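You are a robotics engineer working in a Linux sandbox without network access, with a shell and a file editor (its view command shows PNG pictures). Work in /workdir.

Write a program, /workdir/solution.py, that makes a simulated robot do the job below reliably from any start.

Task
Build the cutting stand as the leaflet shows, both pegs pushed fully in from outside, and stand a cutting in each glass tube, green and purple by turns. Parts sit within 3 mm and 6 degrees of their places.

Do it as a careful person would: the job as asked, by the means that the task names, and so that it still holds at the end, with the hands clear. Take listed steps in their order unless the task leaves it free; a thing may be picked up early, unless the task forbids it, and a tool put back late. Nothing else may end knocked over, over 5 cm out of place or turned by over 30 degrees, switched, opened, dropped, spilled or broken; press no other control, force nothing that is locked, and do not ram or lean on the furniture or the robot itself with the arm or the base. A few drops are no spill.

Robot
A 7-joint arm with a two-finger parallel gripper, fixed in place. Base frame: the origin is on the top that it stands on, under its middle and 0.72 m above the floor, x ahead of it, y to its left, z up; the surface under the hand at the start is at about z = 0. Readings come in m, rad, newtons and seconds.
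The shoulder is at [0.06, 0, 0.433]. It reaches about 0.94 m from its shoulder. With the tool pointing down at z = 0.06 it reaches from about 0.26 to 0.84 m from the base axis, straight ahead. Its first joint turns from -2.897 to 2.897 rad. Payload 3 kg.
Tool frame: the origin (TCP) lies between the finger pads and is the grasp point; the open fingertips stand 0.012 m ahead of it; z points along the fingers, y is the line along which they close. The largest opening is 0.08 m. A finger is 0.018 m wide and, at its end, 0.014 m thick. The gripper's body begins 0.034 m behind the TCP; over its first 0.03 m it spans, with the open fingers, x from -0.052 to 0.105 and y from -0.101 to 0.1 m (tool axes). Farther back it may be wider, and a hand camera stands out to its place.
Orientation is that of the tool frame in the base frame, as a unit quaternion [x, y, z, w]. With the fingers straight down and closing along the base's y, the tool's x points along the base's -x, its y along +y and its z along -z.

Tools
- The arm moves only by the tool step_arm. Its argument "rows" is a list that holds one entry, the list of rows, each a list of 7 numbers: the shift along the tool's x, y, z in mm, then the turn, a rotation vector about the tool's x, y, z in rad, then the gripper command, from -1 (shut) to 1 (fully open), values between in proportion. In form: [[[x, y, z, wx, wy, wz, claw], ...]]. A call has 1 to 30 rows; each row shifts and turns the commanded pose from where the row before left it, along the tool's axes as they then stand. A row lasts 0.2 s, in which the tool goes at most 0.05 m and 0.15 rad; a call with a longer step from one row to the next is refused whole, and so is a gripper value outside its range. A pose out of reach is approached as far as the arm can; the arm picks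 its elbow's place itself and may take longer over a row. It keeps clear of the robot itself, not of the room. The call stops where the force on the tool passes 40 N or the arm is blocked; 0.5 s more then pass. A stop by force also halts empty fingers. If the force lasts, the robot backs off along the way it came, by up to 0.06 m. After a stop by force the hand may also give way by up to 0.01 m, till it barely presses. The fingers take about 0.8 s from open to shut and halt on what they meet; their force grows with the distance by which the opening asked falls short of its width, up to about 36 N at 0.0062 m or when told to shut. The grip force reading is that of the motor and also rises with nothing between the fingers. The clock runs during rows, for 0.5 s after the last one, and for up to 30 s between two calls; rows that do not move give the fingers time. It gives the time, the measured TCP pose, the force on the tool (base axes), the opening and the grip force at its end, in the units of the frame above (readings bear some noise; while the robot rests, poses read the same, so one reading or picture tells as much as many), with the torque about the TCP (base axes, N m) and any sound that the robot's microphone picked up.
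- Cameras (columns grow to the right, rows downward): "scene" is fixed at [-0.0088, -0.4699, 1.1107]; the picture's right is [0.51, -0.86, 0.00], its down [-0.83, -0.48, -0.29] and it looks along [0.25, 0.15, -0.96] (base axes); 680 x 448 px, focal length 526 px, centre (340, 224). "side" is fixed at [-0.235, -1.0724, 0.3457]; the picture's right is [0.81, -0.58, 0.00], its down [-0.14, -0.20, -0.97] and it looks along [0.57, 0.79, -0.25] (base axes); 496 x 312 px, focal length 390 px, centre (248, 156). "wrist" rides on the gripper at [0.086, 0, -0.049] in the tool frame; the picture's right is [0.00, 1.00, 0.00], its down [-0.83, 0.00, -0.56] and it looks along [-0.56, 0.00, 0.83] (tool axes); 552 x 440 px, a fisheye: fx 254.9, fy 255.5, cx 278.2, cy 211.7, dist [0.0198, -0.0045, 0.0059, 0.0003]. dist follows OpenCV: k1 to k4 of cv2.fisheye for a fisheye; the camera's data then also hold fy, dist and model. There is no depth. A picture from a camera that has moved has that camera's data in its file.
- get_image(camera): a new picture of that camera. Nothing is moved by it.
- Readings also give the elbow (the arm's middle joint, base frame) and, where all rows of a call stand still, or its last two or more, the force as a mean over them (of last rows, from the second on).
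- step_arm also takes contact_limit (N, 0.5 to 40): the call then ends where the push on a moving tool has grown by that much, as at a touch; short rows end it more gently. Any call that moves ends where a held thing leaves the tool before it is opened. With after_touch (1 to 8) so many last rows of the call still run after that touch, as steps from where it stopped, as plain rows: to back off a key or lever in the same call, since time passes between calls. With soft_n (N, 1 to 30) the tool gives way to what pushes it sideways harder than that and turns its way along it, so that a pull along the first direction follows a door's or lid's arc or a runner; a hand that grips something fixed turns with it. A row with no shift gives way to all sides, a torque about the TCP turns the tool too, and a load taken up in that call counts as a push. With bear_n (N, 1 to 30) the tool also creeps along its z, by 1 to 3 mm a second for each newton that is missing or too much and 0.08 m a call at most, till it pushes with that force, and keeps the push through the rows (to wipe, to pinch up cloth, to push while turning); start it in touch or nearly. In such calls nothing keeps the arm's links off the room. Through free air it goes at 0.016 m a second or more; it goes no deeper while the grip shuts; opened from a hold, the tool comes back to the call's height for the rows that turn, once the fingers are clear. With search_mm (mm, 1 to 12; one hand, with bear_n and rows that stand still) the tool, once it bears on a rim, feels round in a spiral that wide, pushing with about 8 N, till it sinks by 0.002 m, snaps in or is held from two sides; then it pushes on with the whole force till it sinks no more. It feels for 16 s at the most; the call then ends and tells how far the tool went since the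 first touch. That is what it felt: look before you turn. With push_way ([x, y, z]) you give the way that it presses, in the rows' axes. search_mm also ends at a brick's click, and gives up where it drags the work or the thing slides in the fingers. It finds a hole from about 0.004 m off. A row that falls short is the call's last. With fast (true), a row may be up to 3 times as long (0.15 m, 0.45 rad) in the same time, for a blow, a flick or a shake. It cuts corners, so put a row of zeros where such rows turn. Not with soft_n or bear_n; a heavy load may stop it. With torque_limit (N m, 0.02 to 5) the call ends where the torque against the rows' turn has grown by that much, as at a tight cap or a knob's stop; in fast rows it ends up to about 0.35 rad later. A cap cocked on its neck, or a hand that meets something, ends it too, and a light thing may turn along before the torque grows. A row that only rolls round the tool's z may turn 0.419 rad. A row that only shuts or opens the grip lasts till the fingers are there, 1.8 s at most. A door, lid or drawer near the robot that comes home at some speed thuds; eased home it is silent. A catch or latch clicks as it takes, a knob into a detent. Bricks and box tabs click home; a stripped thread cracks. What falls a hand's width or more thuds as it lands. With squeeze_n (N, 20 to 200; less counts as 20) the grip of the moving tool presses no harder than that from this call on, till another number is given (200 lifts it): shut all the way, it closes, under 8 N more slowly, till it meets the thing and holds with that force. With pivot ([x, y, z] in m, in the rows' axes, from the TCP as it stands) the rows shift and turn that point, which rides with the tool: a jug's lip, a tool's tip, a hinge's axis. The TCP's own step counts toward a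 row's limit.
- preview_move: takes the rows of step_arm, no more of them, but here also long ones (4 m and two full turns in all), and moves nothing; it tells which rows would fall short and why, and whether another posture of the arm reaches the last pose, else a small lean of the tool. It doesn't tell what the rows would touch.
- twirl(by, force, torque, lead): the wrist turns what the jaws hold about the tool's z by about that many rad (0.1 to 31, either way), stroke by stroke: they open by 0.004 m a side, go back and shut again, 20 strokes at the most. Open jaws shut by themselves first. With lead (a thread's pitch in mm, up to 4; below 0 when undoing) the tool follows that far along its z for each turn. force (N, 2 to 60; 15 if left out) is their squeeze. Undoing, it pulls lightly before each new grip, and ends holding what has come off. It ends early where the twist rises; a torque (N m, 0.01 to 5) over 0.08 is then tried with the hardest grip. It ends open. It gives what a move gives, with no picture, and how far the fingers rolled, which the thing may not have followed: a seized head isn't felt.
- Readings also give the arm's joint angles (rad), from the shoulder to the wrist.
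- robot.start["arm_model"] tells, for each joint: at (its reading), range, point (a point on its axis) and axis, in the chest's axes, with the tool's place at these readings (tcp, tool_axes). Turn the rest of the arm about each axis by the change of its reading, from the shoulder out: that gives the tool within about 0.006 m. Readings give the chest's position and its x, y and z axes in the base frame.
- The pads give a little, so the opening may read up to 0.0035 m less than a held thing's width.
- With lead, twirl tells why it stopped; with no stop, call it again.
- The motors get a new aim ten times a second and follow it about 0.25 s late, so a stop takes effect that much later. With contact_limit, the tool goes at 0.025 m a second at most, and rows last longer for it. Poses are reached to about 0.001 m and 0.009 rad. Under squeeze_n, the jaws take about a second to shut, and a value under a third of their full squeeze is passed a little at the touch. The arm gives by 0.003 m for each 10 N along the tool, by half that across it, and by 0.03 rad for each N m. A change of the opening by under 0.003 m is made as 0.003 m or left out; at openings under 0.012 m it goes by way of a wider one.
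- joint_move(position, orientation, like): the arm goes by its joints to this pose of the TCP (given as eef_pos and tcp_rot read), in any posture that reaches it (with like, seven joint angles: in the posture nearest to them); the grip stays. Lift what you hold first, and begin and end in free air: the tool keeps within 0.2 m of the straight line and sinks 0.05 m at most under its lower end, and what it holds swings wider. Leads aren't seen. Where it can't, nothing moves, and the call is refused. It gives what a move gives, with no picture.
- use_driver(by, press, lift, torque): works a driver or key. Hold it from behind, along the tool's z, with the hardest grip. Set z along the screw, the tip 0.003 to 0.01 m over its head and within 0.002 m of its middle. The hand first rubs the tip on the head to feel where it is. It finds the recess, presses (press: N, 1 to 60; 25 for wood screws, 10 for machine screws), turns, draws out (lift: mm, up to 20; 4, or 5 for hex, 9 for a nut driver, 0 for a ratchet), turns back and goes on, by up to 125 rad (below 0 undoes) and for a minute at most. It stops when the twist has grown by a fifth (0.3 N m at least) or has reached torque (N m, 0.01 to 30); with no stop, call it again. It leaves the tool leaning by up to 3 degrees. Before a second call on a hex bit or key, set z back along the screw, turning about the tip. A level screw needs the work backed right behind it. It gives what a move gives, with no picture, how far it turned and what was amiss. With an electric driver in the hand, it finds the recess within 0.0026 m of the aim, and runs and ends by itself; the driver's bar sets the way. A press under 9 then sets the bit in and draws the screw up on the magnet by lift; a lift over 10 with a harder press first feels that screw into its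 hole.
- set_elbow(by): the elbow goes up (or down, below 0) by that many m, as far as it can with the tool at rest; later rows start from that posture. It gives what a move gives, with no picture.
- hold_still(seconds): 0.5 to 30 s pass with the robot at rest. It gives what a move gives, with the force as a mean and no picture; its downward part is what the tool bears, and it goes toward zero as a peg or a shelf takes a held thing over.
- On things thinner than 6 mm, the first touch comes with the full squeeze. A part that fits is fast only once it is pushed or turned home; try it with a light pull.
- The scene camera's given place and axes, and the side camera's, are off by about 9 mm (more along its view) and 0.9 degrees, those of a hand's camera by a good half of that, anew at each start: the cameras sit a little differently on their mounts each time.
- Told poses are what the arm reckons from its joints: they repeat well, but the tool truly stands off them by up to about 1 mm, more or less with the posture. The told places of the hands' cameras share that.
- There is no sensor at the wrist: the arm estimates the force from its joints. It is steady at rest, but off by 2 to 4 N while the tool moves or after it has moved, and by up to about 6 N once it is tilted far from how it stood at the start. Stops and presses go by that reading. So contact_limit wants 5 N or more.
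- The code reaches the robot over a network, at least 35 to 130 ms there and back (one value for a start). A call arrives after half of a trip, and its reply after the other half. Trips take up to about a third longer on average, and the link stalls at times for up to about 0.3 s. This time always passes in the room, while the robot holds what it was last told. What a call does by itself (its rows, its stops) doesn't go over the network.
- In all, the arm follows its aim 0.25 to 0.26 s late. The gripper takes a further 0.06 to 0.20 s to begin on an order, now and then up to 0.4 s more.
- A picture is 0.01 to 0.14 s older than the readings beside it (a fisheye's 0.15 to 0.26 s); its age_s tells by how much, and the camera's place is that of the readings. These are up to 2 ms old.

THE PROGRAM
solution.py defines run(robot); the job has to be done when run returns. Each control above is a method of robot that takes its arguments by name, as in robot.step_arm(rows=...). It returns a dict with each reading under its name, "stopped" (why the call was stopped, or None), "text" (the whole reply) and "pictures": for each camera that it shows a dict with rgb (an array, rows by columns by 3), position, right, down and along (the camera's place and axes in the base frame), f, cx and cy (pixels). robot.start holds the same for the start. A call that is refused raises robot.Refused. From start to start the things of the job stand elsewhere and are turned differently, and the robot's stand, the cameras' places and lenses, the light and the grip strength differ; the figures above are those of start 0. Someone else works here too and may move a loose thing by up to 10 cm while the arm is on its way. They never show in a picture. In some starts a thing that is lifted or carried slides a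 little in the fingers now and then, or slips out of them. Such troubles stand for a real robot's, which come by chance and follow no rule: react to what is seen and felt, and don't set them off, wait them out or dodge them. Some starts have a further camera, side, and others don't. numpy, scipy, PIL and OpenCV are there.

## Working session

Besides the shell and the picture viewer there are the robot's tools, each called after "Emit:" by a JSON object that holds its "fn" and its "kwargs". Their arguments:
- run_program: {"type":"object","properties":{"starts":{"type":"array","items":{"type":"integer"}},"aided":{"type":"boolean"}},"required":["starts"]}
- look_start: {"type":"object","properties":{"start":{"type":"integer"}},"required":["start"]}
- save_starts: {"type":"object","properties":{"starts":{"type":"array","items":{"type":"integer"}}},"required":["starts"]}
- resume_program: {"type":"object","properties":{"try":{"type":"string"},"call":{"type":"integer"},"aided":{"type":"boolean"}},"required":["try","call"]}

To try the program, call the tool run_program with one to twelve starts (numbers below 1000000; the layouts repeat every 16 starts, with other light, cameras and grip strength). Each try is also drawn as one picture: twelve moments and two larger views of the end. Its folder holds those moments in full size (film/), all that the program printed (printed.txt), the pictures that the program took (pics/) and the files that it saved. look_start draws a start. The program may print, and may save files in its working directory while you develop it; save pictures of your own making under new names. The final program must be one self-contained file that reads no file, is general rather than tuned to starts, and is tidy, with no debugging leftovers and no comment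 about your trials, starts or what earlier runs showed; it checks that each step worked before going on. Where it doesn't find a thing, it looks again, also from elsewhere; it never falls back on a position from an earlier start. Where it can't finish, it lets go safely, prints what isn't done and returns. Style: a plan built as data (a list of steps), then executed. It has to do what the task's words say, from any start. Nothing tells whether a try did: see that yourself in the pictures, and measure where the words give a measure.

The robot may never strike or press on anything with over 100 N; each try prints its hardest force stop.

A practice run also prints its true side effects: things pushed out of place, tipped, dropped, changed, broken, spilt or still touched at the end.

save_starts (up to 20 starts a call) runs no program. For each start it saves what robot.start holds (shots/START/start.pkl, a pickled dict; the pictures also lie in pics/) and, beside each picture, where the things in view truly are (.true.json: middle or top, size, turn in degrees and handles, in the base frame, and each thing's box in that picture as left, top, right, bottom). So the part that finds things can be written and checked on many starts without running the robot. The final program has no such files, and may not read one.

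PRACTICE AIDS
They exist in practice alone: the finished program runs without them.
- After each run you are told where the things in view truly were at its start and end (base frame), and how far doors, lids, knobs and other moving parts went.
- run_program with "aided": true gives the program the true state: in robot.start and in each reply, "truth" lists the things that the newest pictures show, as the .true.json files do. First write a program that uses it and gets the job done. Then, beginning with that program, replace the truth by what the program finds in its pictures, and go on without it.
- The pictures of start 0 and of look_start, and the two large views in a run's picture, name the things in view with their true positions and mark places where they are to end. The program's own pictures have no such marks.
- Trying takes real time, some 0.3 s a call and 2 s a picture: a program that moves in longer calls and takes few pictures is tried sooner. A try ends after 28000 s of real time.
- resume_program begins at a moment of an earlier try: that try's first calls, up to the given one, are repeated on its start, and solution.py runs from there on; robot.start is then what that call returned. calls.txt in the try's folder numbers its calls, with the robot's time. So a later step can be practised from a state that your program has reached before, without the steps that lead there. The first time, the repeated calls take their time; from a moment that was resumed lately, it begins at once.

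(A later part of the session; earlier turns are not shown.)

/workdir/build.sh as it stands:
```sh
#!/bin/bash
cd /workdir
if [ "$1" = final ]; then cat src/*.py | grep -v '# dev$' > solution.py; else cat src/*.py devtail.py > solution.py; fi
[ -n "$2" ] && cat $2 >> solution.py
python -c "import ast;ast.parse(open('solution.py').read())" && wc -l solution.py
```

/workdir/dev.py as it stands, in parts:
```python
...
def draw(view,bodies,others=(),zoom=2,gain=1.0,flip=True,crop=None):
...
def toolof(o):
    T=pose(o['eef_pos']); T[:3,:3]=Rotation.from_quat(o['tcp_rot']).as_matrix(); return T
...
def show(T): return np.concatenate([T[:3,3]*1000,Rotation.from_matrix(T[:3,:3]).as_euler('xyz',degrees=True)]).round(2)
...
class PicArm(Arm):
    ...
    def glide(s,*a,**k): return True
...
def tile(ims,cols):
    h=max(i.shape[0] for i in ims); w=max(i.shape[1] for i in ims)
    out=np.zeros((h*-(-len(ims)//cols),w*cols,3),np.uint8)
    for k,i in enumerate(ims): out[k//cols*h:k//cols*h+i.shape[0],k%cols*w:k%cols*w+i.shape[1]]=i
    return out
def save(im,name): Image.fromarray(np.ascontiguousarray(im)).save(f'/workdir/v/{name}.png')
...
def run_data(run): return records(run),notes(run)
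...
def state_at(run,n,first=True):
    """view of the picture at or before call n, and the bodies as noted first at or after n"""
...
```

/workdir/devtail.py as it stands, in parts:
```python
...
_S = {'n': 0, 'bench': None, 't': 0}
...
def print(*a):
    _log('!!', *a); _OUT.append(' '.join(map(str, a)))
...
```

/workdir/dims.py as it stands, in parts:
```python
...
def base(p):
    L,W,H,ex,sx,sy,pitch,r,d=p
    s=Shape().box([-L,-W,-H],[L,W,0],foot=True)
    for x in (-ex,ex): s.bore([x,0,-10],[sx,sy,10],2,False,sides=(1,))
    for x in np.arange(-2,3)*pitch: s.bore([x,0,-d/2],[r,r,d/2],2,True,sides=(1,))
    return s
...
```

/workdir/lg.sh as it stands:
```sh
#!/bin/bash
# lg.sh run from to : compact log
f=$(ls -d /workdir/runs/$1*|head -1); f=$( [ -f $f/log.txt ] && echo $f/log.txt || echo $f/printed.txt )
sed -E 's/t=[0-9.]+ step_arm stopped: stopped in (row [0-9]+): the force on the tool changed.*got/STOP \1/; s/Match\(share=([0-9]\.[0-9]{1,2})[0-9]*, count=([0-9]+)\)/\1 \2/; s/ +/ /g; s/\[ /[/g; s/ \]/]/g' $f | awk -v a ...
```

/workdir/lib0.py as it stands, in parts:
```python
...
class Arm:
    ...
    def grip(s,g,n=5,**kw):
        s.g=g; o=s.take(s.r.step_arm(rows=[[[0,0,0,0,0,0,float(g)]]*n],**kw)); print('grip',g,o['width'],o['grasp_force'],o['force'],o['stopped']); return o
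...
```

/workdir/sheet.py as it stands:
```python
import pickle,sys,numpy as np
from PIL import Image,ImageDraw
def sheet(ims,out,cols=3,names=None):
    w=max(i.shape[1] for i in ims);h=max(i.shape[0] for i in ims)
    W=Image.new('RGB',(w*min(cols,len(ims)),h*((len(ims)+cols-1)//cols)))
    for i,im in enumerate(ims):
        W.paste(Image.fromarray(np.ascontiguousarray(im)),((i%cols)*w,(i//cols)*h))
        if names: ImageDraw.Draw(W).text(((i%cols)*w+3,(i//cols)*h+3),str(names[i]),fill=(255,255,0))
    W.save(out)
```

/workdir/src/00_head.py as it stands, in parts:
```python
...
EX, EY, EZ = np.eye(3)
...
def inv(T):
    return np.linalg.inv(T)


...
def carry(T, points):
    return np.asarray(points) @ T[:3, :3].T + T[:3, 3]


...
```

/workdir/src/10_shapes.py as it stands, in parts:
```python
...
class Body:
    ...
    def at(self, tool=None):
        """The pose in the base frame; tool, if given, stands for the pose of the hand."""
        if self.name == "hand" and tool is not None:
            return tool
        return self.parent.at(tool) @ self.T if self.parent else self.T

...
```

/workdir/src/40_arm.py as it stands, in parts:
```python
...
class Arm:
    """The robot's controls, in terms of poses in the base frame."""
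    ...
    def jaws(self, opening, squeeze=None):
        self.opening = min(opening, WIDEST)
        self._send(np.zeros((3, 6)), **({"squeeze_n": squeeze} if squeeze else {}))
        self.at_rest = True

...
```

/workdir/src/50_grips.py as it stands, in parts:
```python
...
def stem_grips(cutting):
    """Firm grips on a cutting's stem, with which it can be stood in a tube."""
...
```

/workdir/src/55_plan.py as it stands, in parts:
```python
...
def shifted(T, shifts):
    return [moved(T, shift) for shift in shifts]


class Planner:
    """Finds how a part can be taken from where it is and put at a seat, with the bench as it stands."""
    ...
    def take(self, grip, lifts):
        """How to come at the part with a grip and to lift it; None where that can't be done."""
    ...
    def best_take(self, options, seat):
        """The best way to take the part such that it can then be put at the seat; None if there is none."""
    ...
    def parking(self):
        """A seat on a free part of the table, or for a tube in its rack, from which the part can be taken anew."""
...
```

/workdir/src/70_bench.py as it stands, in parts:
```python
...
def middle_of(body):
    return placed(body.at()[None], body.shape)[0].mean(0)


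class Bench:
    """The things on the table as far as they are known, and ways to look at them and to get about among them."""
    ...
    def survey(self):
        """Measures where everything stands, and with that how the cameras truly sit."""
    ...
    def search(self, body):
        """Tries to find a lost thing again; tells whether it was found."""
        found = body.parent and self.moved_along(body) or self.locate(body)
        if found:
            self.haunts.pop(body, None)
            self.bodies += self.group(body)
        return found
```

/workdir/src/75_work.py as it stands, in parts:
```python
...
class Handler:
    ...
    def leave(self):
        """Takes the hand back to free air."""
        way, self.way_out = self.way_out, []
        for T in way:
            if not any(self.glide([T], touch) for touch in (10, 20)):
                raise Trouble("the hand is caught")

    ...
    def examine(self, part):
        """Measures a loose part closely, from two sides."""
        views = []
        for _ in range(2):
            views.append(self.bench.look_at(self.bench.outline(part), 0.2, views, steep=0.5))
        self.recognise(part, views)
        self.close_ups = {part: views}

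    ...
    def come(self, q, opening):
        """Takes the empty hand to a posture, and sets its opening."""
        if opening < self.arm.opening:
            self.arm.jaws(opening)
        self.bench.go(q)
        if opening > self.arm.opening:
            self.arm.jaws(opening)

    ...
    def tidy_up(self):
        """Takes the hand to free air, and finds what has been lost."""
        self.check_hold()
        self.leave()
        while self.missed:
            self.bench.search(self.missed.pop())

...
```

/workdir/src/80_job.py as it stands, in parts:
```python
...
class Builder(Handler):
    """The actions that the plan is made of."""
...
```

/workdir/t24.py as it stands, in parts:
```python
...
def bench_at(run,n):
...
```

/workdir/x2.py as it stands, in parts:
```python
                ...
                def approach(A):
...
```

View /workdir/v/ov.png

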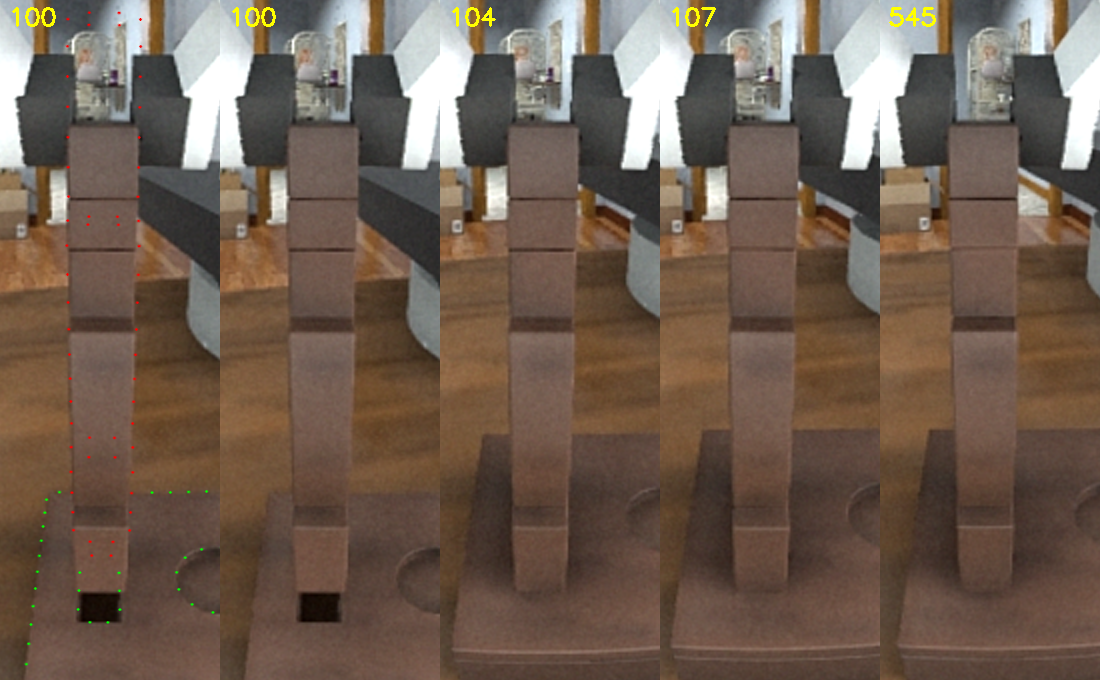

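```bash
cd /workdir && cat dev.py t24.py
```

```text
import glob,pickle,sys,json,time
_src=''.join(open(f).read() for f in sorted(glob.glob('/workdir/src/*.py')))
exec(compile(_src,'solution_dev','exec'))
from sheet import sheet
from PIL import Image
np.set_printoptions(precision=3,suppress=True,linewidth=170)
def draw(view,bodies,others=(),zoom=2,gain=1.0,flip=True,crop=None):
    im=cv2.resize(np.clip(view.rgb*gain,0,255).astype(np.uint8),None,fx=zoom,fy=zoom,interpolation=cv2.INTER_CUBIC)
    for b in bodies:
        P=view.edges(b,list(bodies)+list(others))
        held=b.chain()[-1].name=='hand'
        if getattr(b,'colour',None) is not None:
            P=np.array([[0,0,z] for z in range(0,158,6)]+[[0,y,132] for y in (-34,-22,-10,10,22,34)])*MM
            P=np.repeat(carry(b.at(view.tool),P)[:,None],5,1)
        if not len(P): continue
        uv=(view.project(P)+.5)*zoom-.5
        for u in uv[:,2]:
            if np.abs(u).max()<1e4: cv2.circle(im,tuple(int(x*16) for x in u),12 if zoom>1 else 6,(255,0,0) if held or getattr(b,'colour',None) else (0,255,0),-1,cv2.LINE_AA,4)
    if crop is not None: im=im[crop[1]*zoom:crop[3]*zoom,crop[0]*zoom:crop[2]*zoom]
    return im[::-1,::-1] if flip and view.dist is not None else im
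def toolof(o):
    T=pose(o['eef_pos']); T[:3,:3]=Rotation.from_quat(o['tcp_rot']).as_matrix(); return T
def P(x,y,z,yaw): return pose([x,y,z],[0,0,yaw*DEG])
def show(T): return np.concatenate([T[:3,3]*1000,Rotation.from_matrix(T[:3,:3]).as_euler('xyz',degrees=True)]).round(2)
def orth(view,T,xr,yr,res,grid=10,gain=1.0):
    """plane z=0 of pose T; ranges in mm; y up"""
    from PIL import ImageDraw
    xs=np.arange(xr[0],xr[1],res);ys=np.arange(yr[1],yr[0],-res)
    X,Y=np.meshgrid(xs,ys)
    uv=view.project(carry(T,np.stack([X,Y,0*X],-1)*MM)).astype(np.float32)
    im=np.clip(cv2.remap(view.rgb,uv[...,0],uv[...,1],cv2.INTER_CUBIC)*gain,0,255).astype(np.uint8)
    if grid:
        I=Image.fromarray(im);D=ImageDraw.Draw(I,'RGBA')
        for x in np.arange(np.ceil(xr[0]/grid)*grid,xr[1],grid):
            c=(x-xr[0])/res; D.line([(c,0),(c,len(ys))],fill=(0,255,255,45)); D.text((c+1,0),f'{x:.0f}',fill=(255,255,0))
        for y in np.arange(np.ceil(yr[0]/grid)*grid,yr[1],grid):
            c=(yr[1]-y)/res; D.line([(0,c),(len(xs),c)],fill=(0,255,255,45)); D.text((0,c),f'{y:.0f}',fill=(255,255,0))
        im=np.array(I)
    return im
def true_bodies(s):
    from util import truth
    t=truth(s); g=lambda n:[x for x in t if x['name']==n]
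    out={}
    b=g('cutting stand base')[0]; out['base']=Body('base',base_shape(),P(*b['centre'][:2],.022,b['yaw']))
    lo=np.array(g('lower rail')[0]['centre']); 
    if g('top rail'): y=unit((np.array(g('top rail')[0]['centre'])-lo)*[1,1,0])
    else: y=unit((lo-np.array(b['centre']))*[1,1,0])
    yw=g('lower rail')[0]['yaw']
    if heading((yw+90)*DEG)@y<0: yw+=180
    T=P(lo[0],lo[1],0,yw); out['tray']=Body('tray',tray_shape(),T)
    out['low']=Body('low',rail_shape(40.6),T@pose([0,0,.02])); out['top']=Body('top',rail_shape(28.8),T@pose([0,.087,.02]))
    for k,x in enumerate((5,85)): out[f'end{k}']=Body('end',end_shape(),T@P(x*MM,-.09,.026,90))
    for k,x in enumerate((-112,-67)): out[f'peg{k}']=Body('peg',peg_shape(),T@P(x*MM,-.0926,.015,90))
    tb=np.array([x['centre'] for x in g('glass tube')]); c=tb.mean(0); x=unit(tb[-1]-tb[0])
    if x@(c-lo)<0: x=-x
    T=frame([c[0],c[1],0],EZ,x); out['board']=Body('board',board_shape(),T)
    for k in range(5):
        out[f'tube{k}']=Body('tube',tube_shape(),T@pose([(k-2)*.05,0,.008]))
    return out
def records(run):
    f=open(sorted(glob.glob(f'/workdir/runs/{run}*/rec.pkl'))[0],'rb'); out=[]
    while True:
        try: out.append(pickle.load(f))
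        except Exception: return out
class EndOfReplay(BaseException): pass
class Replay:
    class Refused(Exception): pass
    def __init__(s,run,stop=None):
        s.L=records(run); s.start=s.L[0][2]; s.n=0; s.stop=stop
    def __getattr__(s,name):
        def call(**kw):
            s.n+=1
            if s.n>=len(s.L) or (s.stop and s.n>s.stop): raise EndOfReplay()
            n,k,o=s.L[s.n]
            if n!=name: print('DIVERGED at',s.n,n,name); raise EndOfReplay()
            if isinstance(o,str): raise s.Refused(o)
            return o
        return call
RUNS={0:'005_start0',7:'005_start7',**{s:f'006_start{s}' for s in (1,2,3,4,5,6,8)},**{s:f'007_start{s}' for s in range(9,16)}}
class PicArm(Arm):
    """plays back only the pictures of a run"""
    def __init__(s,run):
        s.L=records(run)
        class R: start=s.L[0][2]; Refused=Trouble
        Arm.__init__(s,R)
        s.pics={c:[o for n,k,o in s.L[1:] if n=='get_image' and k['camera']==c] for c in ('wrist','scene')}
        s.prev={id(o):p for (_,_,p),(n,k,o) in zip(s.L,s.L[1:])}
    def glide(s,*a,**k): return True
    def look(s,camera='wrist'):
        o=s.pics[camera].pop(0); r=o
        while 'eef_pos' not in r: r=s.prev[id(r)]
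        s._note(r); v=s._view(camera,o['pictures'][camera]); s.hand.T=v.tool; return v
class PicBench(Bench):
    def look_at(s,*a,**k): return s.arm.look()
def surveyed(s):
    """bench with saved survey result and the survey's views"""
    b=PicBench(PicArm(RUNS[s])); a=b.arm
    T,M=pickle.load(open(f'/workdir/v/survey{s}.pkl','rb'))
    for n in T: getattr(b,n).T=T[n]
    for k in M: a.mounts[k].T=M[k]
    for x in (b.board,b.tray,b.base): b.bodies+=b.group(x)
    b.bodies+=[b.leaflet,b.counter]; b.counter.ride(None)
    views=[a.look() for _ in range(len(a.pics['wrist']))]
    a.look('scene'); views.append(a.look('scene'))
    return b,views
def tile(ims,cols):
    h=max(i.shape[0] for i in ims); w=max(i.shape[1] for i in ims)
    out=np.zeros((h*-(-len(ims)//cols),w*cols,3),np.uint8)
    for k,i in enumerate(ims): out[k//cols*h:k//cols*h+i.shape[0],k%cols*w:k%cols*w+i.shape[1]]=i
    return out
def save(im,name): Image.fromarray(np.ascontiguousarray(im)).save(f'/workdir/v/{name}.png')
def note(*a): pass
SHAPES={'table':table_shape,'mounting':mounting_shape,'board':board_shape,'tray':tray_shape,'base':base_shape,'leaflet':leaflet_shape,'counter':counter_shape,
 'lower rail':lambda:rail_shape(40.6),'top rail':lambda:rail_shape(28.8),'end':end_shape,'peg':peg_shape,'tube':tube_shape,'green cutting':cutting_shape,'purple cutting':cutting_shape}
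def notes(run):
    f=open(sorted(glob.glob(f'/workdir/runs/{run}*/notes.pkl'))[0],'rb'); out=[]
    while True:
        try: out.append(pickle.load(f))
        except Exception: return out
@functools.lru_cache(2)
def run_data(run): return records(run),notes(run)
def view_at(run,n,mounts):
    L,_=run_data(run)
    while L[n][0]!='get_image': n-=1
    m=n
    while isinstance(L[m][2],str) or 'eef_pos' not in L[m][2]: m-=1
    cam=L[n][1]['camera']; mt=Mount(); mt.T=mounts.get(cam,np.eye(4))
    return View(L[n][2]['pictures'][cam],mt,toolof(L[m][2]),round(L[m][2]['width'],3))
def state_at(run,n,first=True):
    """view of the picture at or before call n, and the bodies as noted first at or after n"""
    L,N=run_data(run); c=[x for x in N if x[0]>=n]; st=c[0][2] if first else [x for x in c if x[0]==c[0][0]][-1][2]
    v=view_at(run,n,st['mounts']); hand=Body('hand',None,v.tool); B=[]
    for name,kind,col,W,T,par in st['bodies']:
        if name not in SHAPES: continue
        b=Body(name,SHAPES[name](),W,kind=kind,colour=col); b.par=par
        if par=='hand': b.parent=hand; b.T=T
        B.append(b)
    for b in B:
        if b.par and b.par!='hand': b.ride([x for x in B if x.name==b.par][0])
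    return v,B
from dev import *
def bench_at(run,n):
    L,N=run_data(run); st=[x for x in N if x[0]<=n][-1][2]
    m=n
    while isinstance(L[m][2],str) or 'eef_pos' not in L[m][2]: m-=1
    class R: start=dict(L[m][2]); Refused=Trouble
    R.start['pictures']=L[0][2]['pictures']
    arm=Arm(R); arm.first={c:View(p,arm.mounts[c],toolof(L[0][2]),.08) for c,p in L[0][2]['pictures'].items()}
    bench=Bench(arm); w=Builder(bench)
    for k,T in st['mounts'].items(): arm.mounts[k].T=T
    pool=[bench.board,bench.tray,bench.base,bench.leaflet,bench.counter]+bench.parts+bench.bodies
    by={'hand':arm.hand,'board':bench.board,'tray':bench.tray,'base':bench.base,None:None}
    every=[]; bench.bodies=[]
    for (name,kind,col,W,T,par),known in zip(st['bodies'],st['known']):
        c=[b for b in pool if b.name==name]
        if c: b=c[0]; pool.remove(b)
        else: b=Body(name,cutting_shape(),kind=kind,colour=col); bench.parts.append(b)
        b.T,b.parent=T,by[par]; every.append(b)
        if known: bench.bodies.append(b)
        if par=='hand': w.part=b
    arm.opening=st['opening']; w.anchor=st['anchor']; w.way_out=st['way_out']
    if st['grip']: w.grip=Grip(*st['grip'])
    for k,T in st['homes']: w.homes[every[k]]=T
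    return w
if __name__=='__main__':
    w=bench_at('013_start4',574); b=w.bench; L,_=run_data('013_start4')
    for n in range(568,575): print(n,show(toolof(L[n][2])),np.array(L[n][2]['joint angles']),L[n][2]['stopped'])
    q=np.array(L[569][2]['joint angles']); room=b.room(); loads=b.loads()
    print(show(forward(q)[0]), room.arm_gap(q[None],loads), room.load_gap(forward(q[None])[0],loads))
    step=PLAN[5][3]; put=w.plan_put(seat_of(step,'tube',b.base.T)); print(put.q, show(forward(put.q)[0]))
    print(room.arm_gap(put.q[None],loads), room.load_gap(forward(put.q[None])[0],loads))
    print(list(itertools.islice(room.routes(q,put.q,loads),2)))
```

```bash
cd /workdir && cat > t36.py <<'E'
import re,glob,sys
import numpy as np
np.set_printoptions(precision=1,suppress=True)
for f in sorted(glob.glob('runs/*/log.txt')):
    if len(sys.argv)>1 and not re.search(sys.argv[1],f): continue
    step='';last=None;out=[];low=False
    for l in open(f):
        if '=== step' in l: step=l.split('step ')[1].split(' t ')[0][:9]
        if '] width' in l: last=np.zeros(6); low=False
        if 'left the tool' in l or 'slipped' in l: out.append(f'{step}:SLIP')
        if ' held ' in l and last is not None and 'STOP' not in l:
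            v=np.array(l[l.rindex('[')+1:l.rindex(']')].split(),float); sh=float(l.split('held')[1].split()[0])
            if 'cut' not in step and 'green' not in step and 'purple' not in step:
                if np.abs(v-last).max()>2: out.append(f'{l.split()[0]}{step}:{sh} {(v-last)[[0,2,4]]}')
                elif sh<0.56 and not low: out.append(f'{l.split()[0]}{step}:LOW{sh}'); low=True
            last=v
    if out: print(f[5:17],' '.join(out)[:420])
E
python t36.py
```

```text
015_start12/ [110]lower rai:0.81 [-2.   1.6  3.4] [123]lower rai:0.87 [-0.3  0.   2.6] [127]lower rai:0.87 [-0.2  0.   2.2] [132]lower rai:0.89 [-0.2  0.   2. ] [136]lower rai:0.85 [-0.1  0.   2.1] [171]top rail :0.85 [-0.2  0.5 -6.3] [203]peg fully:0.83 [-1.1  1.8  7.6] [215]peg fully:0.72 [ 1.4 -0.7 -7.6] [221]peg fully:0.88 [-3.   1.8 -4.8] [227]peg fully:LOW0.43 [243]peg fully:0.58 [-2.   1.3 -5.5] [245]peg fully:0.74 [ 3.5 -
015_start14/ [93]lower rai:0.95 [-1.6  3.   3.4] [145]top rail :0.9 [-1.6  3.5  1.4] [177]peg fully:0.97 [-2.7  2.  -0. ] [198]peg fully:0.95 [-1.3  1.5 -3.9] [234]peg fully:0.83 [ 0.2  2.3 11.9] [236]peg fully:0.87 [-1.6 -1.7 -3.1] [354]tube 4 in:0.57 [-2.3  0.4 -1.4] [413]tube 4 in:0.93 [ 4.4 -1.5  0.6] [509]tube 4 in:0.83 [ 3.5 -1.6  0.1] [559]tube 4 in:0.83 [-3.9  1.3 -0.7] [653]tube 4 in:0.87 [-1.1 -0.2 -2.1] [715]tube 4 in:
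015_start4/l [187]peg fully:0.84 [-0.2  0.4  3.1]
015_start9/l [92]lower rai:0.85 [ 0.4 -0.2 -8.4] [175]peg fully:0.93 [-4.6  3.1  2.1] [190]peg fully:0.58 [6.  6.3 4.5] [201]peg fully:0.8 [ 0.7 -4.3 10.4] [248]peg fully:0.74 [ 6.6  3.7 11.4] purple cu:SLIP purple cu:SLIP
017_start7/l survey of:SLIP
017_start9/l survey of:SLIP
018_start12/ [50]end in th:LOW0.54 [100]lower rai:0.79 [ 0.3 -0.1 -3.5] [118]lower rai:0.8 [ 0.6 -0.2 -2.4] [154]top rail :0.85 [-0.3  0.2 -5.6] [195]top rail :0.82 [ 1.1 -0.5 -2.9] [274]tube 1 in:LOW0.53 [398]tube 5 in:LOW0.51 green cut:SLIP green cut:SLIP
018_start4/l [105]lower rai:LOW0.55 [159]top rail :0.69 [-0.2 -0.1  2.7] [165]top rail :0.79 [-0.9  0.7  5.5] [195]peg fully:0.79 [ 0.1  3.2 -2.7] [200]peg fully:LOW0.31 [370]tube 3 in:LOW0.51 [579]tube 4 in:0.9 [ 1.7 -2.9 -3.2]
018_start8/l [100]end in th:LOW0.49 top rail :SLIP top rail :SLIP [790]peg fully:LOW0.54 [980]tube 4 in:LOW0.53
018_start9/l [101]lower rai:0.86 [ 0.7  0.6 -8.5] [106]lower rai:0.88 [-0.2 -0.1  3. ] [133]lower rai:0.85 [-0.2  0.1  2.1] [194]peg fully:LOW0.46 [234]peg fully:LOW0.28
```

```bash
cd /workdir && python - <<'E'
from dev import *
L,N=run_data('018_start9')
def tab(a,b):
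    for n in range(a,b):
        nm,kw,o=L[n]
        if nm=='get_image': print(n,'img',kw['camera']); continue
        rows=np.array(kw['rows'][0]) if 'rows' in kw else None
        print(n,nm,o['time_s'],show(toolof(o)).round(0),'w',o['width'],'g',o['grasp_force'],'F',o['force'],'' if rows is None else (len(rows),rows[0].round(1)[[0,1,2,6]].tolist()),{k:v for k,v in kw.items() if k in('contact_limit','squeeze_n')})
tab(403,412)
from t24 import bench_at
w=bench_at('018_start9',406); print(show(w.part.at()), w.grip.opening, show(inv(w.base.T)@w.part.at()), show(inv(w.base.T)@w.arm.T))
E
python - <<'E'
from dev import *
ims=[]
for n in (405,402):
    v,B=state_at('018_start9',n)
    ims.append(draw(v,[b for b in B if b.kind=='cutting' and b.par=='hand'],[],1,gain=1.2))
save(tile(ims,2),'ov')
E
```

```text
403 img scene
404 step_arm 633.5 [321. 446. 226. 180.  60. -21.] w 0.0032 g 22.8 F [-0.8, -1.3, -1.5] (5, [9.3, -0.0, 5.2, -1.0]) {'contact_limit': 7}
405 img wrist
406 img scene
407 step_arm 637.8 [321. 446. 154. 180.  60. -21.] w 0.0032 g 22.8 F [-1.9, -1.1, 0.0] (8, [10.4, -0.0, 5.9, -1.0]) {'contact_limit': 7}
408 step_arm 639.2 [321. 446. 154. 180.  60. -21.] w 0.016 g 0.0 F [-1.9, -1.0, 0.0] (3, [0.0, 0.0, 0.0, -0.6]) {}
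409 step_arm 642.5 [366. 421. 184. 180.  60. -21.] w 0.016 g 0.0 F [-1.9, -1.4, -2.8] (8, [-0.1, 1.2, -9.9, -0.6]) {'contact_limit': 10}
410 joint_move 645.4 [337. 449. 402. 141.  18. -52.] w 0.016 g 0.0 F [-0.7, -2.1, -3.0]  {}
411 joint_move 647.5 [338. 476. 240. 166. -26. -81.] w 0.016 g 0.1 F [-1.7, -1.5, -1.4]  {}
[314.46 448.34 113.95   0.31  -0.2  107.98] 0.016 [80.52  1.07 92.23  0.3  -0.2   2.04] [  76.49   -4.47  204.39  179.81   60.4  -127.1 ]
```

View /workdir/v/ov.png

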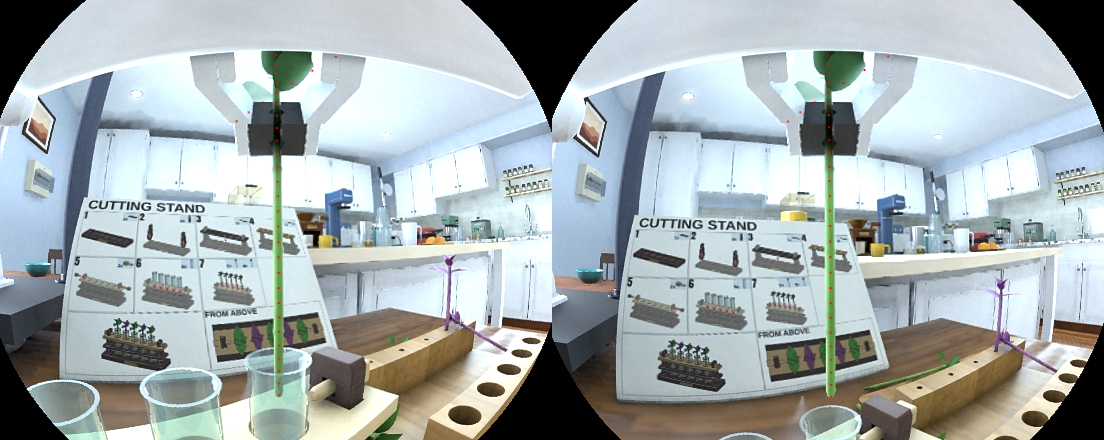

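```bash
cd /workdir && cat > t37.py <<'E'
from dev import *
for run in sys.argv[1:]:
    L,N=run_data(run); print(run)
    for n,tag,st in N:
        if tag=='width':
            T=st['tool']; cs=[(i,b) for i,b in enumerate(st['bodies']) if b[1]=='cutting']
            d=[np.linalg.norm(carry(inv(b[3]),T[:3,3])[:2])+abs(carry(inv(b[3]),T[:3,3])[2]-.1)*.3 for i,b in cs]
            if min(d)<.03:
                b=cs[np.argmin(d)][1]; o=L[n][2]
                print(' ',n,b[0][:5],(carry(b[3],[0,0,.078])*1000).round(),'up',b[3][2,2].round(2),'grip',show(inv(b[3])@T).round(),'w',o['width'],'g',o['grasp_force'],'F',L[n-1][2]['force'],o['force'])
E
python t37.py 018_start9 018_start12; grep -l broken runs/*/printed.txt | head; ./lg.sh 018_start12 594 631 | grep -v -E 'land|stand 0' | cut -c1-120
```

```text
018_start9
  392 green [219. 690.  86.] up 1.0 grip [  -4.   -3.  111. -179.   60. -136.] w 0.0032 g 23.0 F [0.0, -0.2, -1.9] [0.0, -0.2, -1.7]
  455 green [126. 505.  10.] up 0.09 grip [  10.   -2.  115. -180.   60.  -13.] w 0.0028 g 22.9 F [-0.6, -1.2, -0.5] [-0.7, -1.1, -0.5]
  491 purpl [222. 738.  86.] up 1.0 grip [ -5.   2. 112. 178.  59. 147.] w 0.0036 g 22.0 F [-0.8, -0.8, 0.3] [-0.5, -2.0, 0.6]
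  535 green [132. 659.  14.] up 0.15 grip [  -9.    3.  112. -178.   75.  161.] w 0.0024 g 23.4 F [-2.4, 0.3, -0.2] [-2.5, 0.3, -0.1]
  574 green [219. 553.  12.] up 0.11 grip [ 10.  -2. 116.  13.  81. 175.] w 0.0032 g 22.9 F [-0.8, -0.9, -0.6] [-0.1, -2.7, 0.2]
  608 green [556. 337.  12.] up 0.11 grip [  5.   2. 112. 179.  60.  21.] w 0.0032 g 23.2 F [-0.7, -1.5, -0.6] [-0.8, -1.5, -0.6]
  645 purpl [272. 795.  39.] up 0.49 grip [  -5.    1.   91. -180.  -45.  -11.] w 0.0036 g 22.7 F [-1.3, -0.3, -0.6] [-1.8, -1.3, -0.5]
018_start12
  268 green [335. 690.  78.] up 1.0 grip [  -0.   -0.  110.  180.    0. -135.] w 0.025 g 22.2 F [-0.5, -1.2, 2.0] [-0.6, -1.1, 2.1]
  554 purpl [179. 841.  13.] up 0.16 grip [  10.   -2.  115. -179.   60.  -12.] w 0.0028 g 20.9 F [0.1, -1.2, 0.1] [-0.2, -1.9, 0.1]
  594 green [158. 579.  24.] up -0.02 grip [  -2.    3.  111. -171.  -74.  -64.] w 0.0034 g 21.0 F [-1.3, -0.1, -0.8] [-1.5, 0.0, -0.7]
  642 purpl [145. 685.  27.] up -0.15 grip [  8.  -6.  84.  -1. -74. -35.] w 0.003 g 20.8 F [-1.9, 0.5, 0.5] [-1.9, 0.5, 1.1]
  678 green [529. 276.   9.] up 0.08 grip [ -10.    2.  115. -180.   60.  168.] w 0.0036 g 16.5 F [-2.2, 0.2, 1.1] [-2.3, 0.2, 1.2]
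  715 green [128. 462.   9.] up 0.1 grip [ -11.    2.  115. -180.   59.  169.] w 0.0026 g 21.0 F [-0.8, 0.1, 1.0] [-1.0, -0.1, 1.1]
  762 green [133. 667.  14.] up 0.15 grip [   8.   -4.  110. -106.  -61.   85.] w 0.0028 g 21.2 F [-1.8, -2.6, 1.8] [-0.7, -2.2, 1.0]
  790 green [539. 472.  11.] up 0.11 grip [  -7.   -3.  114.  180.   60. -156.] w 0.0032 g 21.3 F [0.5, -1.2, 1.2] [0.3, -1.2, 1.0]
[594] width 0.0034 squeeze 21.0 off [0.42 -0.16 0.11 -0.19 -0.04 -0.]
[601] held 0.73 52 [1.62 0.92 -3.04 3.81 3.74 -3.]
[602] gate 67.92323019710442 tip 0 [0. 0. 0.]
[605] held 0.74 50 [1.35 0.85 -2.69 2.59 4.48 -2.81]
[605] before [-0.82 1.62 -0.35]
 [606] STOP row 3 touch F=[-2.5, 2.3, -1.7]
[609] held 0.76 50 [1.19 0.88 -1.29 2.42 5.25 -2.77]
[609] inside [-1.91 4.5 -13.27]
 [610] STOP row 1 touch F=[-2.1, 2.8, -2.0]
!! green cutting in tube 3: the cutting doesn't go down its tube
[610] === step purple cutting in tube 4 t 932.4 cpu 177
[616] held 0.87 71 [1.94 3.26 2.23 29.78 4.4 -9.34]
[631] search green cutting True [456.63 244.89 3.07 66.92 77.78 91.13]
[631] take purple cutting True 8.8 [7.07 -6.42 83.65 -0. -75. -42.25]
```

```bash
cd /workdir && ls runs/018_start12/film | tr '\n' ' '; cat runs/018_start12/printed.txt | head -5 | cut -c1-300; grep -il "broken" runs/*/* 2>/dev/null | head; python - <<'E'
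from PIL import Image
im=Image.open('/workdir/runs/018_start12/film.png'); print(im.size)
w,h=im.size
im.crop((0,int(h*0.55),w,h)).resize((1200,int(1200*h*.45/w))).save('/workdir/v/ov.png')
E
python - <<'E'
from dev import *
L,_=run_data('018_start12'); print(L[715][2]['text']); print(L[715][1])
E
```

```text
00_0s.png 01_56s.png 02_194s.png 03_299s.png 04_458s.png 05_858s.png 06_868s.png 07_992s.png 08_1058s.png 09_1124s.png 10_1276s.png 11_1367s.png 6 messages; last: green cutting in tube 3: the green cutting slipped out of the fingers | The stand is built, with a cutting in each tube. real 1830
(1280, 1000)
time_s: 1107.2
eef_pos: [0.1458, 0.4931, 0.0236]
tcp_rot: [-0.542, 0.806, -0.029, -0.236]
force: [-1.0, -0.1, 1.1]
mean force: [-0.95, -0.03, 1.13]
ft_torque: [0.06, -0.14, -0.18]
width: 0.0026
grasp_force: 21.0
joint angles: [1.147, 0.864, 0.176, 1.946, 0.173, 0.754, -0.047]
elbow: [0.1681, 0.2731, 0.5761]
joints allow a turn about the tool's z of: [2.618, -4.363]
chest position: [-0.0, -0.0, 0.433]
chest axes: [[1.0, 0.0, 0.0], [0.0, 1.0, 0.0], [0.0, 0.0, 1.0]]
{'rows': [[[0.0, 0.0, 0.0, 0.0, 0.0, 0.0, -1.0], [0.0, 0.0, 0.0, 0.0, 0.0, 0.0, -1.0], [0.0, 0.0, 0.0, 0.0, 0.0, 0.0, -1.0]]], 'squeeze_n': 20}
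```

View /workdir/v/ov.png

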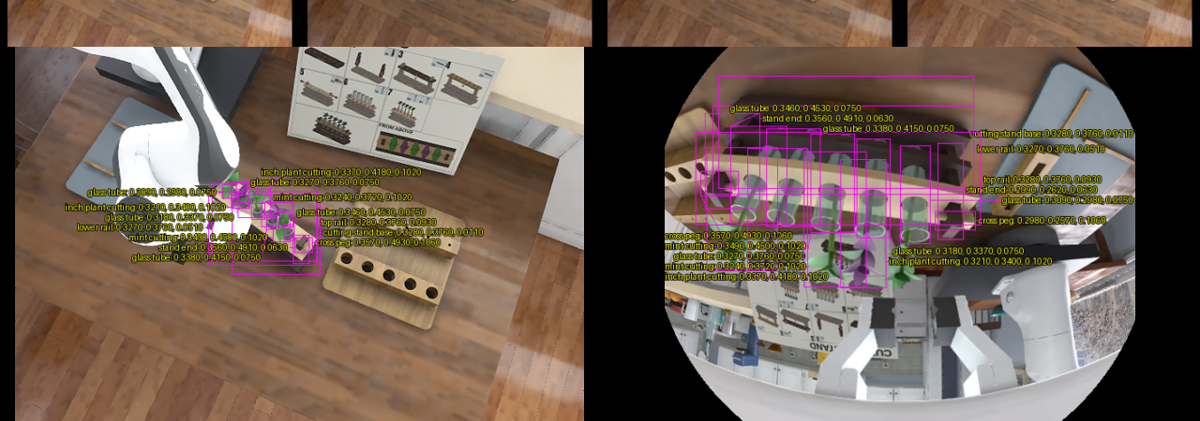

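```bash
cd /workdir && cat x2.py | head -50; for r in runs/016* runs/017*; do echo $r; cut -c1-200 $r/printed.txt | head -14; done
```

```text
def go(w):
    arm, b = w.arm, w.bench
    rng = np.random.default_rng(1)
    TIP = np.array([0, 0, 0.1])
    res = []
    def send(poses, **kw):
        poses = np.array(poses); arm._send([twist(m) for m in inv(poses[:-1]) @ poses[1:]] + [np.zeros(6)] * 2, **kw)
    for pos, tilt, yaw in (((0.37, 0.25, 0.2), 45, 105), ((0.5, -0.1, 0.2), 0, 40), ((0.33, 0.48, 0.2), -25, 105)):
        T0 = pose(pos) @ turned(yaw * DEG) @ pose(turn=(180 + tilt) * DEG * EY)
        best = min((b.room().posture_path([T0 @ turned(k)], b.loads()) + (T0 @ turned(k),) for k in (0, np.pi)), key=lambda e: e[0])
        T0 = best[2]; b.go(best[1][0]); arm.glide([T0], rest=True)
        tipl = carry(inv(T0), T0[:3, 3] - 0.1 * EZ)
        err = lambda T, G: (carry(T, tipl) - carry(G, tipl)) / MM
        for trial in range(5):
            for M in range(4):
                G = T0 @ pose(rng.normal(size=3) * 1.5 * MM, rng.normal(size=3) * 0.3 * DEG)
                def approach(A):
                    q = arm.q
                    if M == 0: return [A, G]
                    if M == 1: return [A, moved(G, 0.006 * EZ), moved(G, 0.003 * EZ), G]
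                    down = follow(q, [moved(forward(q)[0], -0.02 * EZ)])[-1] - q
                    D = lambda dq: inv(forward(q)[0]) @ forward(q + dq)[0]
                    H = np.array([1, 1, 1, 1, 2, 2, 2]) * np.where(down > 0, 1, -1)
                    if M == 2: return [A, moved(G, 0.003 * EZ) @ D(-0.004 * H), moved(G, 0.003 * EZ) @ D(-0.004 * H), moved(G, 0.002 * EZ), G]
                    W = np.array([1, 0, -1, 0, 2, 0, 2])
                    return [A] + [moved(G, 0.001 * (6 - k) * EZ) @ D(0.005 * W * (-0.72) ** k) for k in range(7)] + [G]
                send([arm.T, moved(G, -0.004 * EZ) @ pose(rng.normal(size=3) * 0.6 * MM, rng.normal(size=3) * 0.2 * DEG)])
                out = []
                for it in range(3):
                    send(approach(arm.T), contact_limit=10)
                    out.append(err(arm.T, G))
                send([G, moved(G, -0.005 * EZ)], contact_limit=7)
                out.append(err(arm.T, moved(G, -0.005 * EZ)))
                res.append((tilt, M, np.array(out)))
    _pickle.dump(res, open('res.pkl', 'wb'))
runs/016_start14
B g at [0.22 0.64 0.13] up 1.0 [4.7 5.8 4.7 5.1] F [-2.2  0.3 -0.6]
0 messages; last:  real 122
runs/016_start20
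B p at [0.1  0.73 0.01] up 0.0 [4.6 2.5 4.6 2.5] F [-0.7  0.8  0.3]
0 messages; last:  real 130
runs/016_start25
A g at [0.15 0.7  0.02] up 0.1 [ 2.9 17.6  2.9 17.9] F [-0.9 -0.8 -0.7]
0 messages; last:  real 137
runs/016_start30
B g at [0.22 0.64 0.13] up 1.0 [4.3 3.4 4.3 3.6] F [-1.5 -3.   0.1]
0 messages; last:  real 131
runs/016_start9
A g at [0.15 0.7  0.02] up 0.1 [ 2.8 23.2  2.8 22.8] F [-1.1  0.4  0.2]
0 messages; last:  real 125
runs/017_start1
D | g [0.64 0.33] up 1.0 z 112 [ 3.4 18.7  3.4 17.2] | g [0.57 0.25] up 0.1 z 115 [ 3.  19.1  3.  18.7] | p [0.68 0.46] up -0.4 z 116 [ 2.7 18.7  2.7 18.8] | p [0.62 0.45] up 0.1 z 116 [ 3.4 19.   3. 
0 messages; last:  real 273
runs/017_start12
C | g [0.15 0.53] up -0.1 z 106 [ 2.2 44.1] | g [0.15 0.5 ] up 0.1 z 102 [ 3.6 43.7] | p [0.16 0.8 ] up 0.2 z 115 [ 2.2 44.2]
0 messages; last:  real 226
runs/017_start14
D | g [0.22 0.64] up 1.0 z 116 [ 3.1 18.8  3.1 18.5]
0 messages; last:  real 179
runs/017_start4
A | g [0.22 0.64] up 1.0 z 116 [ 3.  20.1] | p [0.1  0.73] up 0.0 z 112 [ 3.  19.1]
0 messages; last:  real 205
runs/017_start5
A | g [ 0.58 -0.19] up 0.1 z 112 [ 3.6 21.5] | g [ 0.6  -0.11] up 0.0 z 120 [ 3.6 20.6] | g [ 0.73 -0.11] up 0.0 z 112 [ 2.9 20.2] | p [ 0.79 -0.22] up 1.0 z 112 [ 3.4 19.3]
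0 messages; last:  real 235
runs/017_start7
B | no free way for the arm | no free way for the arm | g [ 0.29 -0.27] up 0.1 z 120 [ 3.8 17.   3.5 15.7] | the arm was stopped on its way: the arm was blocked (hand on something outside); the comman
0 messages; last:  real 239
runs/017_start9
B | g [0.22 0.69] up 1.0 z 112 [ 3.2 21.4  2.8 20.8] | g [0.15 0.7 ] up 0.1 z 94 [4.4 2.  4.4 1.6] | g [0.26 0.55] up 0.1 z 112 [4.4 3.4 4.4 3.2]
0 messages; last:  real 223
```

```bash
cd /workdir && for r in 016_start9 017_start9; do awk '/^def truths/{f=1} f' runs/$r/solution.py > /tmp/a; [ -s /tmp/a ] || tail -48 runs/$r/solution.py > /tmp/a; tail -42 /tmp/a | grep -n -i -E "mode|jaws|send|squeeze|'A'|'B'" | cut -c1-220; echo; done; grep -h -o "side effects[^;]*;" runs/01[67]*/calls.txt | head
```

```text
32:            if t == 'A': arm.jaws(0, 20)
33:            if t == 'B': arm.jaws(0.004, 200)
34:            if t == 'C': arm.jaws(0, 200)
36:                trace += [arm.width * 1000, arm.squeeze]; arm._send(np.zeros((4, 6)))
38:            arm.look(); arm.jaws(0.016, 200)

15:    t = {496.6: 'A', 486.5: 'A', 565.7: 'B', 527.0: 'B', 597.0: 'C', 615.4: 'D', 537.7: 'D'}[round(robot.start['pictures']['scene']['f'], 1)]
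28:            if t in 'AD': arm.jaws(0, 20)
29:            if t == 'B': arm.jaws(0.0035, 200)
30:            if t == 'C': arm.jaws(0, 200)
31:            trace += [arm.width * 1000, arm.squeeze]
35:                trace += [arm.width * 1000, arm.squeeze]
38:            arm.look(); arm.jaws(0.016, 200)
```

```bash
cd /workdir && cat > x4.py <<'E'
def _run(robot):
    w = Builder(Bench(Arm(robot))); arm, b = w.arm, w.bench
    _S['bench'] = b; _S['worker'] = w
    b.survey()
    kinds = ['A', 'P4', 'A', 'P3', 'A', 'P4']; k = int(robot.start['pictures']['scene']['f'] * 10) % 2
    for part in [p for p in b.parts if p.kind == 'cutting' and p in b.bodies]:
        try:
            w.tidy_up()
            def plan():
                pl = Planner(b, part); return pl.best_take(stem_grips(part), pl.parking())
            if plan() is None: continue
            w.examine(part); take = plan()
            if take is None: continue
            w.come(take.q, take.grip.opening)
            tool = part.at() @ take.grip.T
            w.way_out = shifted(tool, take.approach[::-1])
            w.glide(shifted(tool, take.approach + [0 * EZ]), 10)
            t = kinds[k]; k += 1; tr = []
            for _ in range(14):
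                if t == 'A': arm.jaws(0, 20)
                else: arm.jaws(0.004 if t == 'P4' else 0.003, 20)
                tr.append(f'{arm.width*1000:.1f}/{arm.squeeze:.0f}')
                arm.jaws(0.016)
            _bi.print(t, part.name[0], (middle_of(part)[:2] * 1000).round(), (carry(part.at(), [0, 0, .078]) * 1000).round(), ' '.join(tr[:9]))
            w.leave()
        except Trouble as e:
            _bi.print(e)
E
./build.sh dev x4.py
```

```text
2556 solution.py
```

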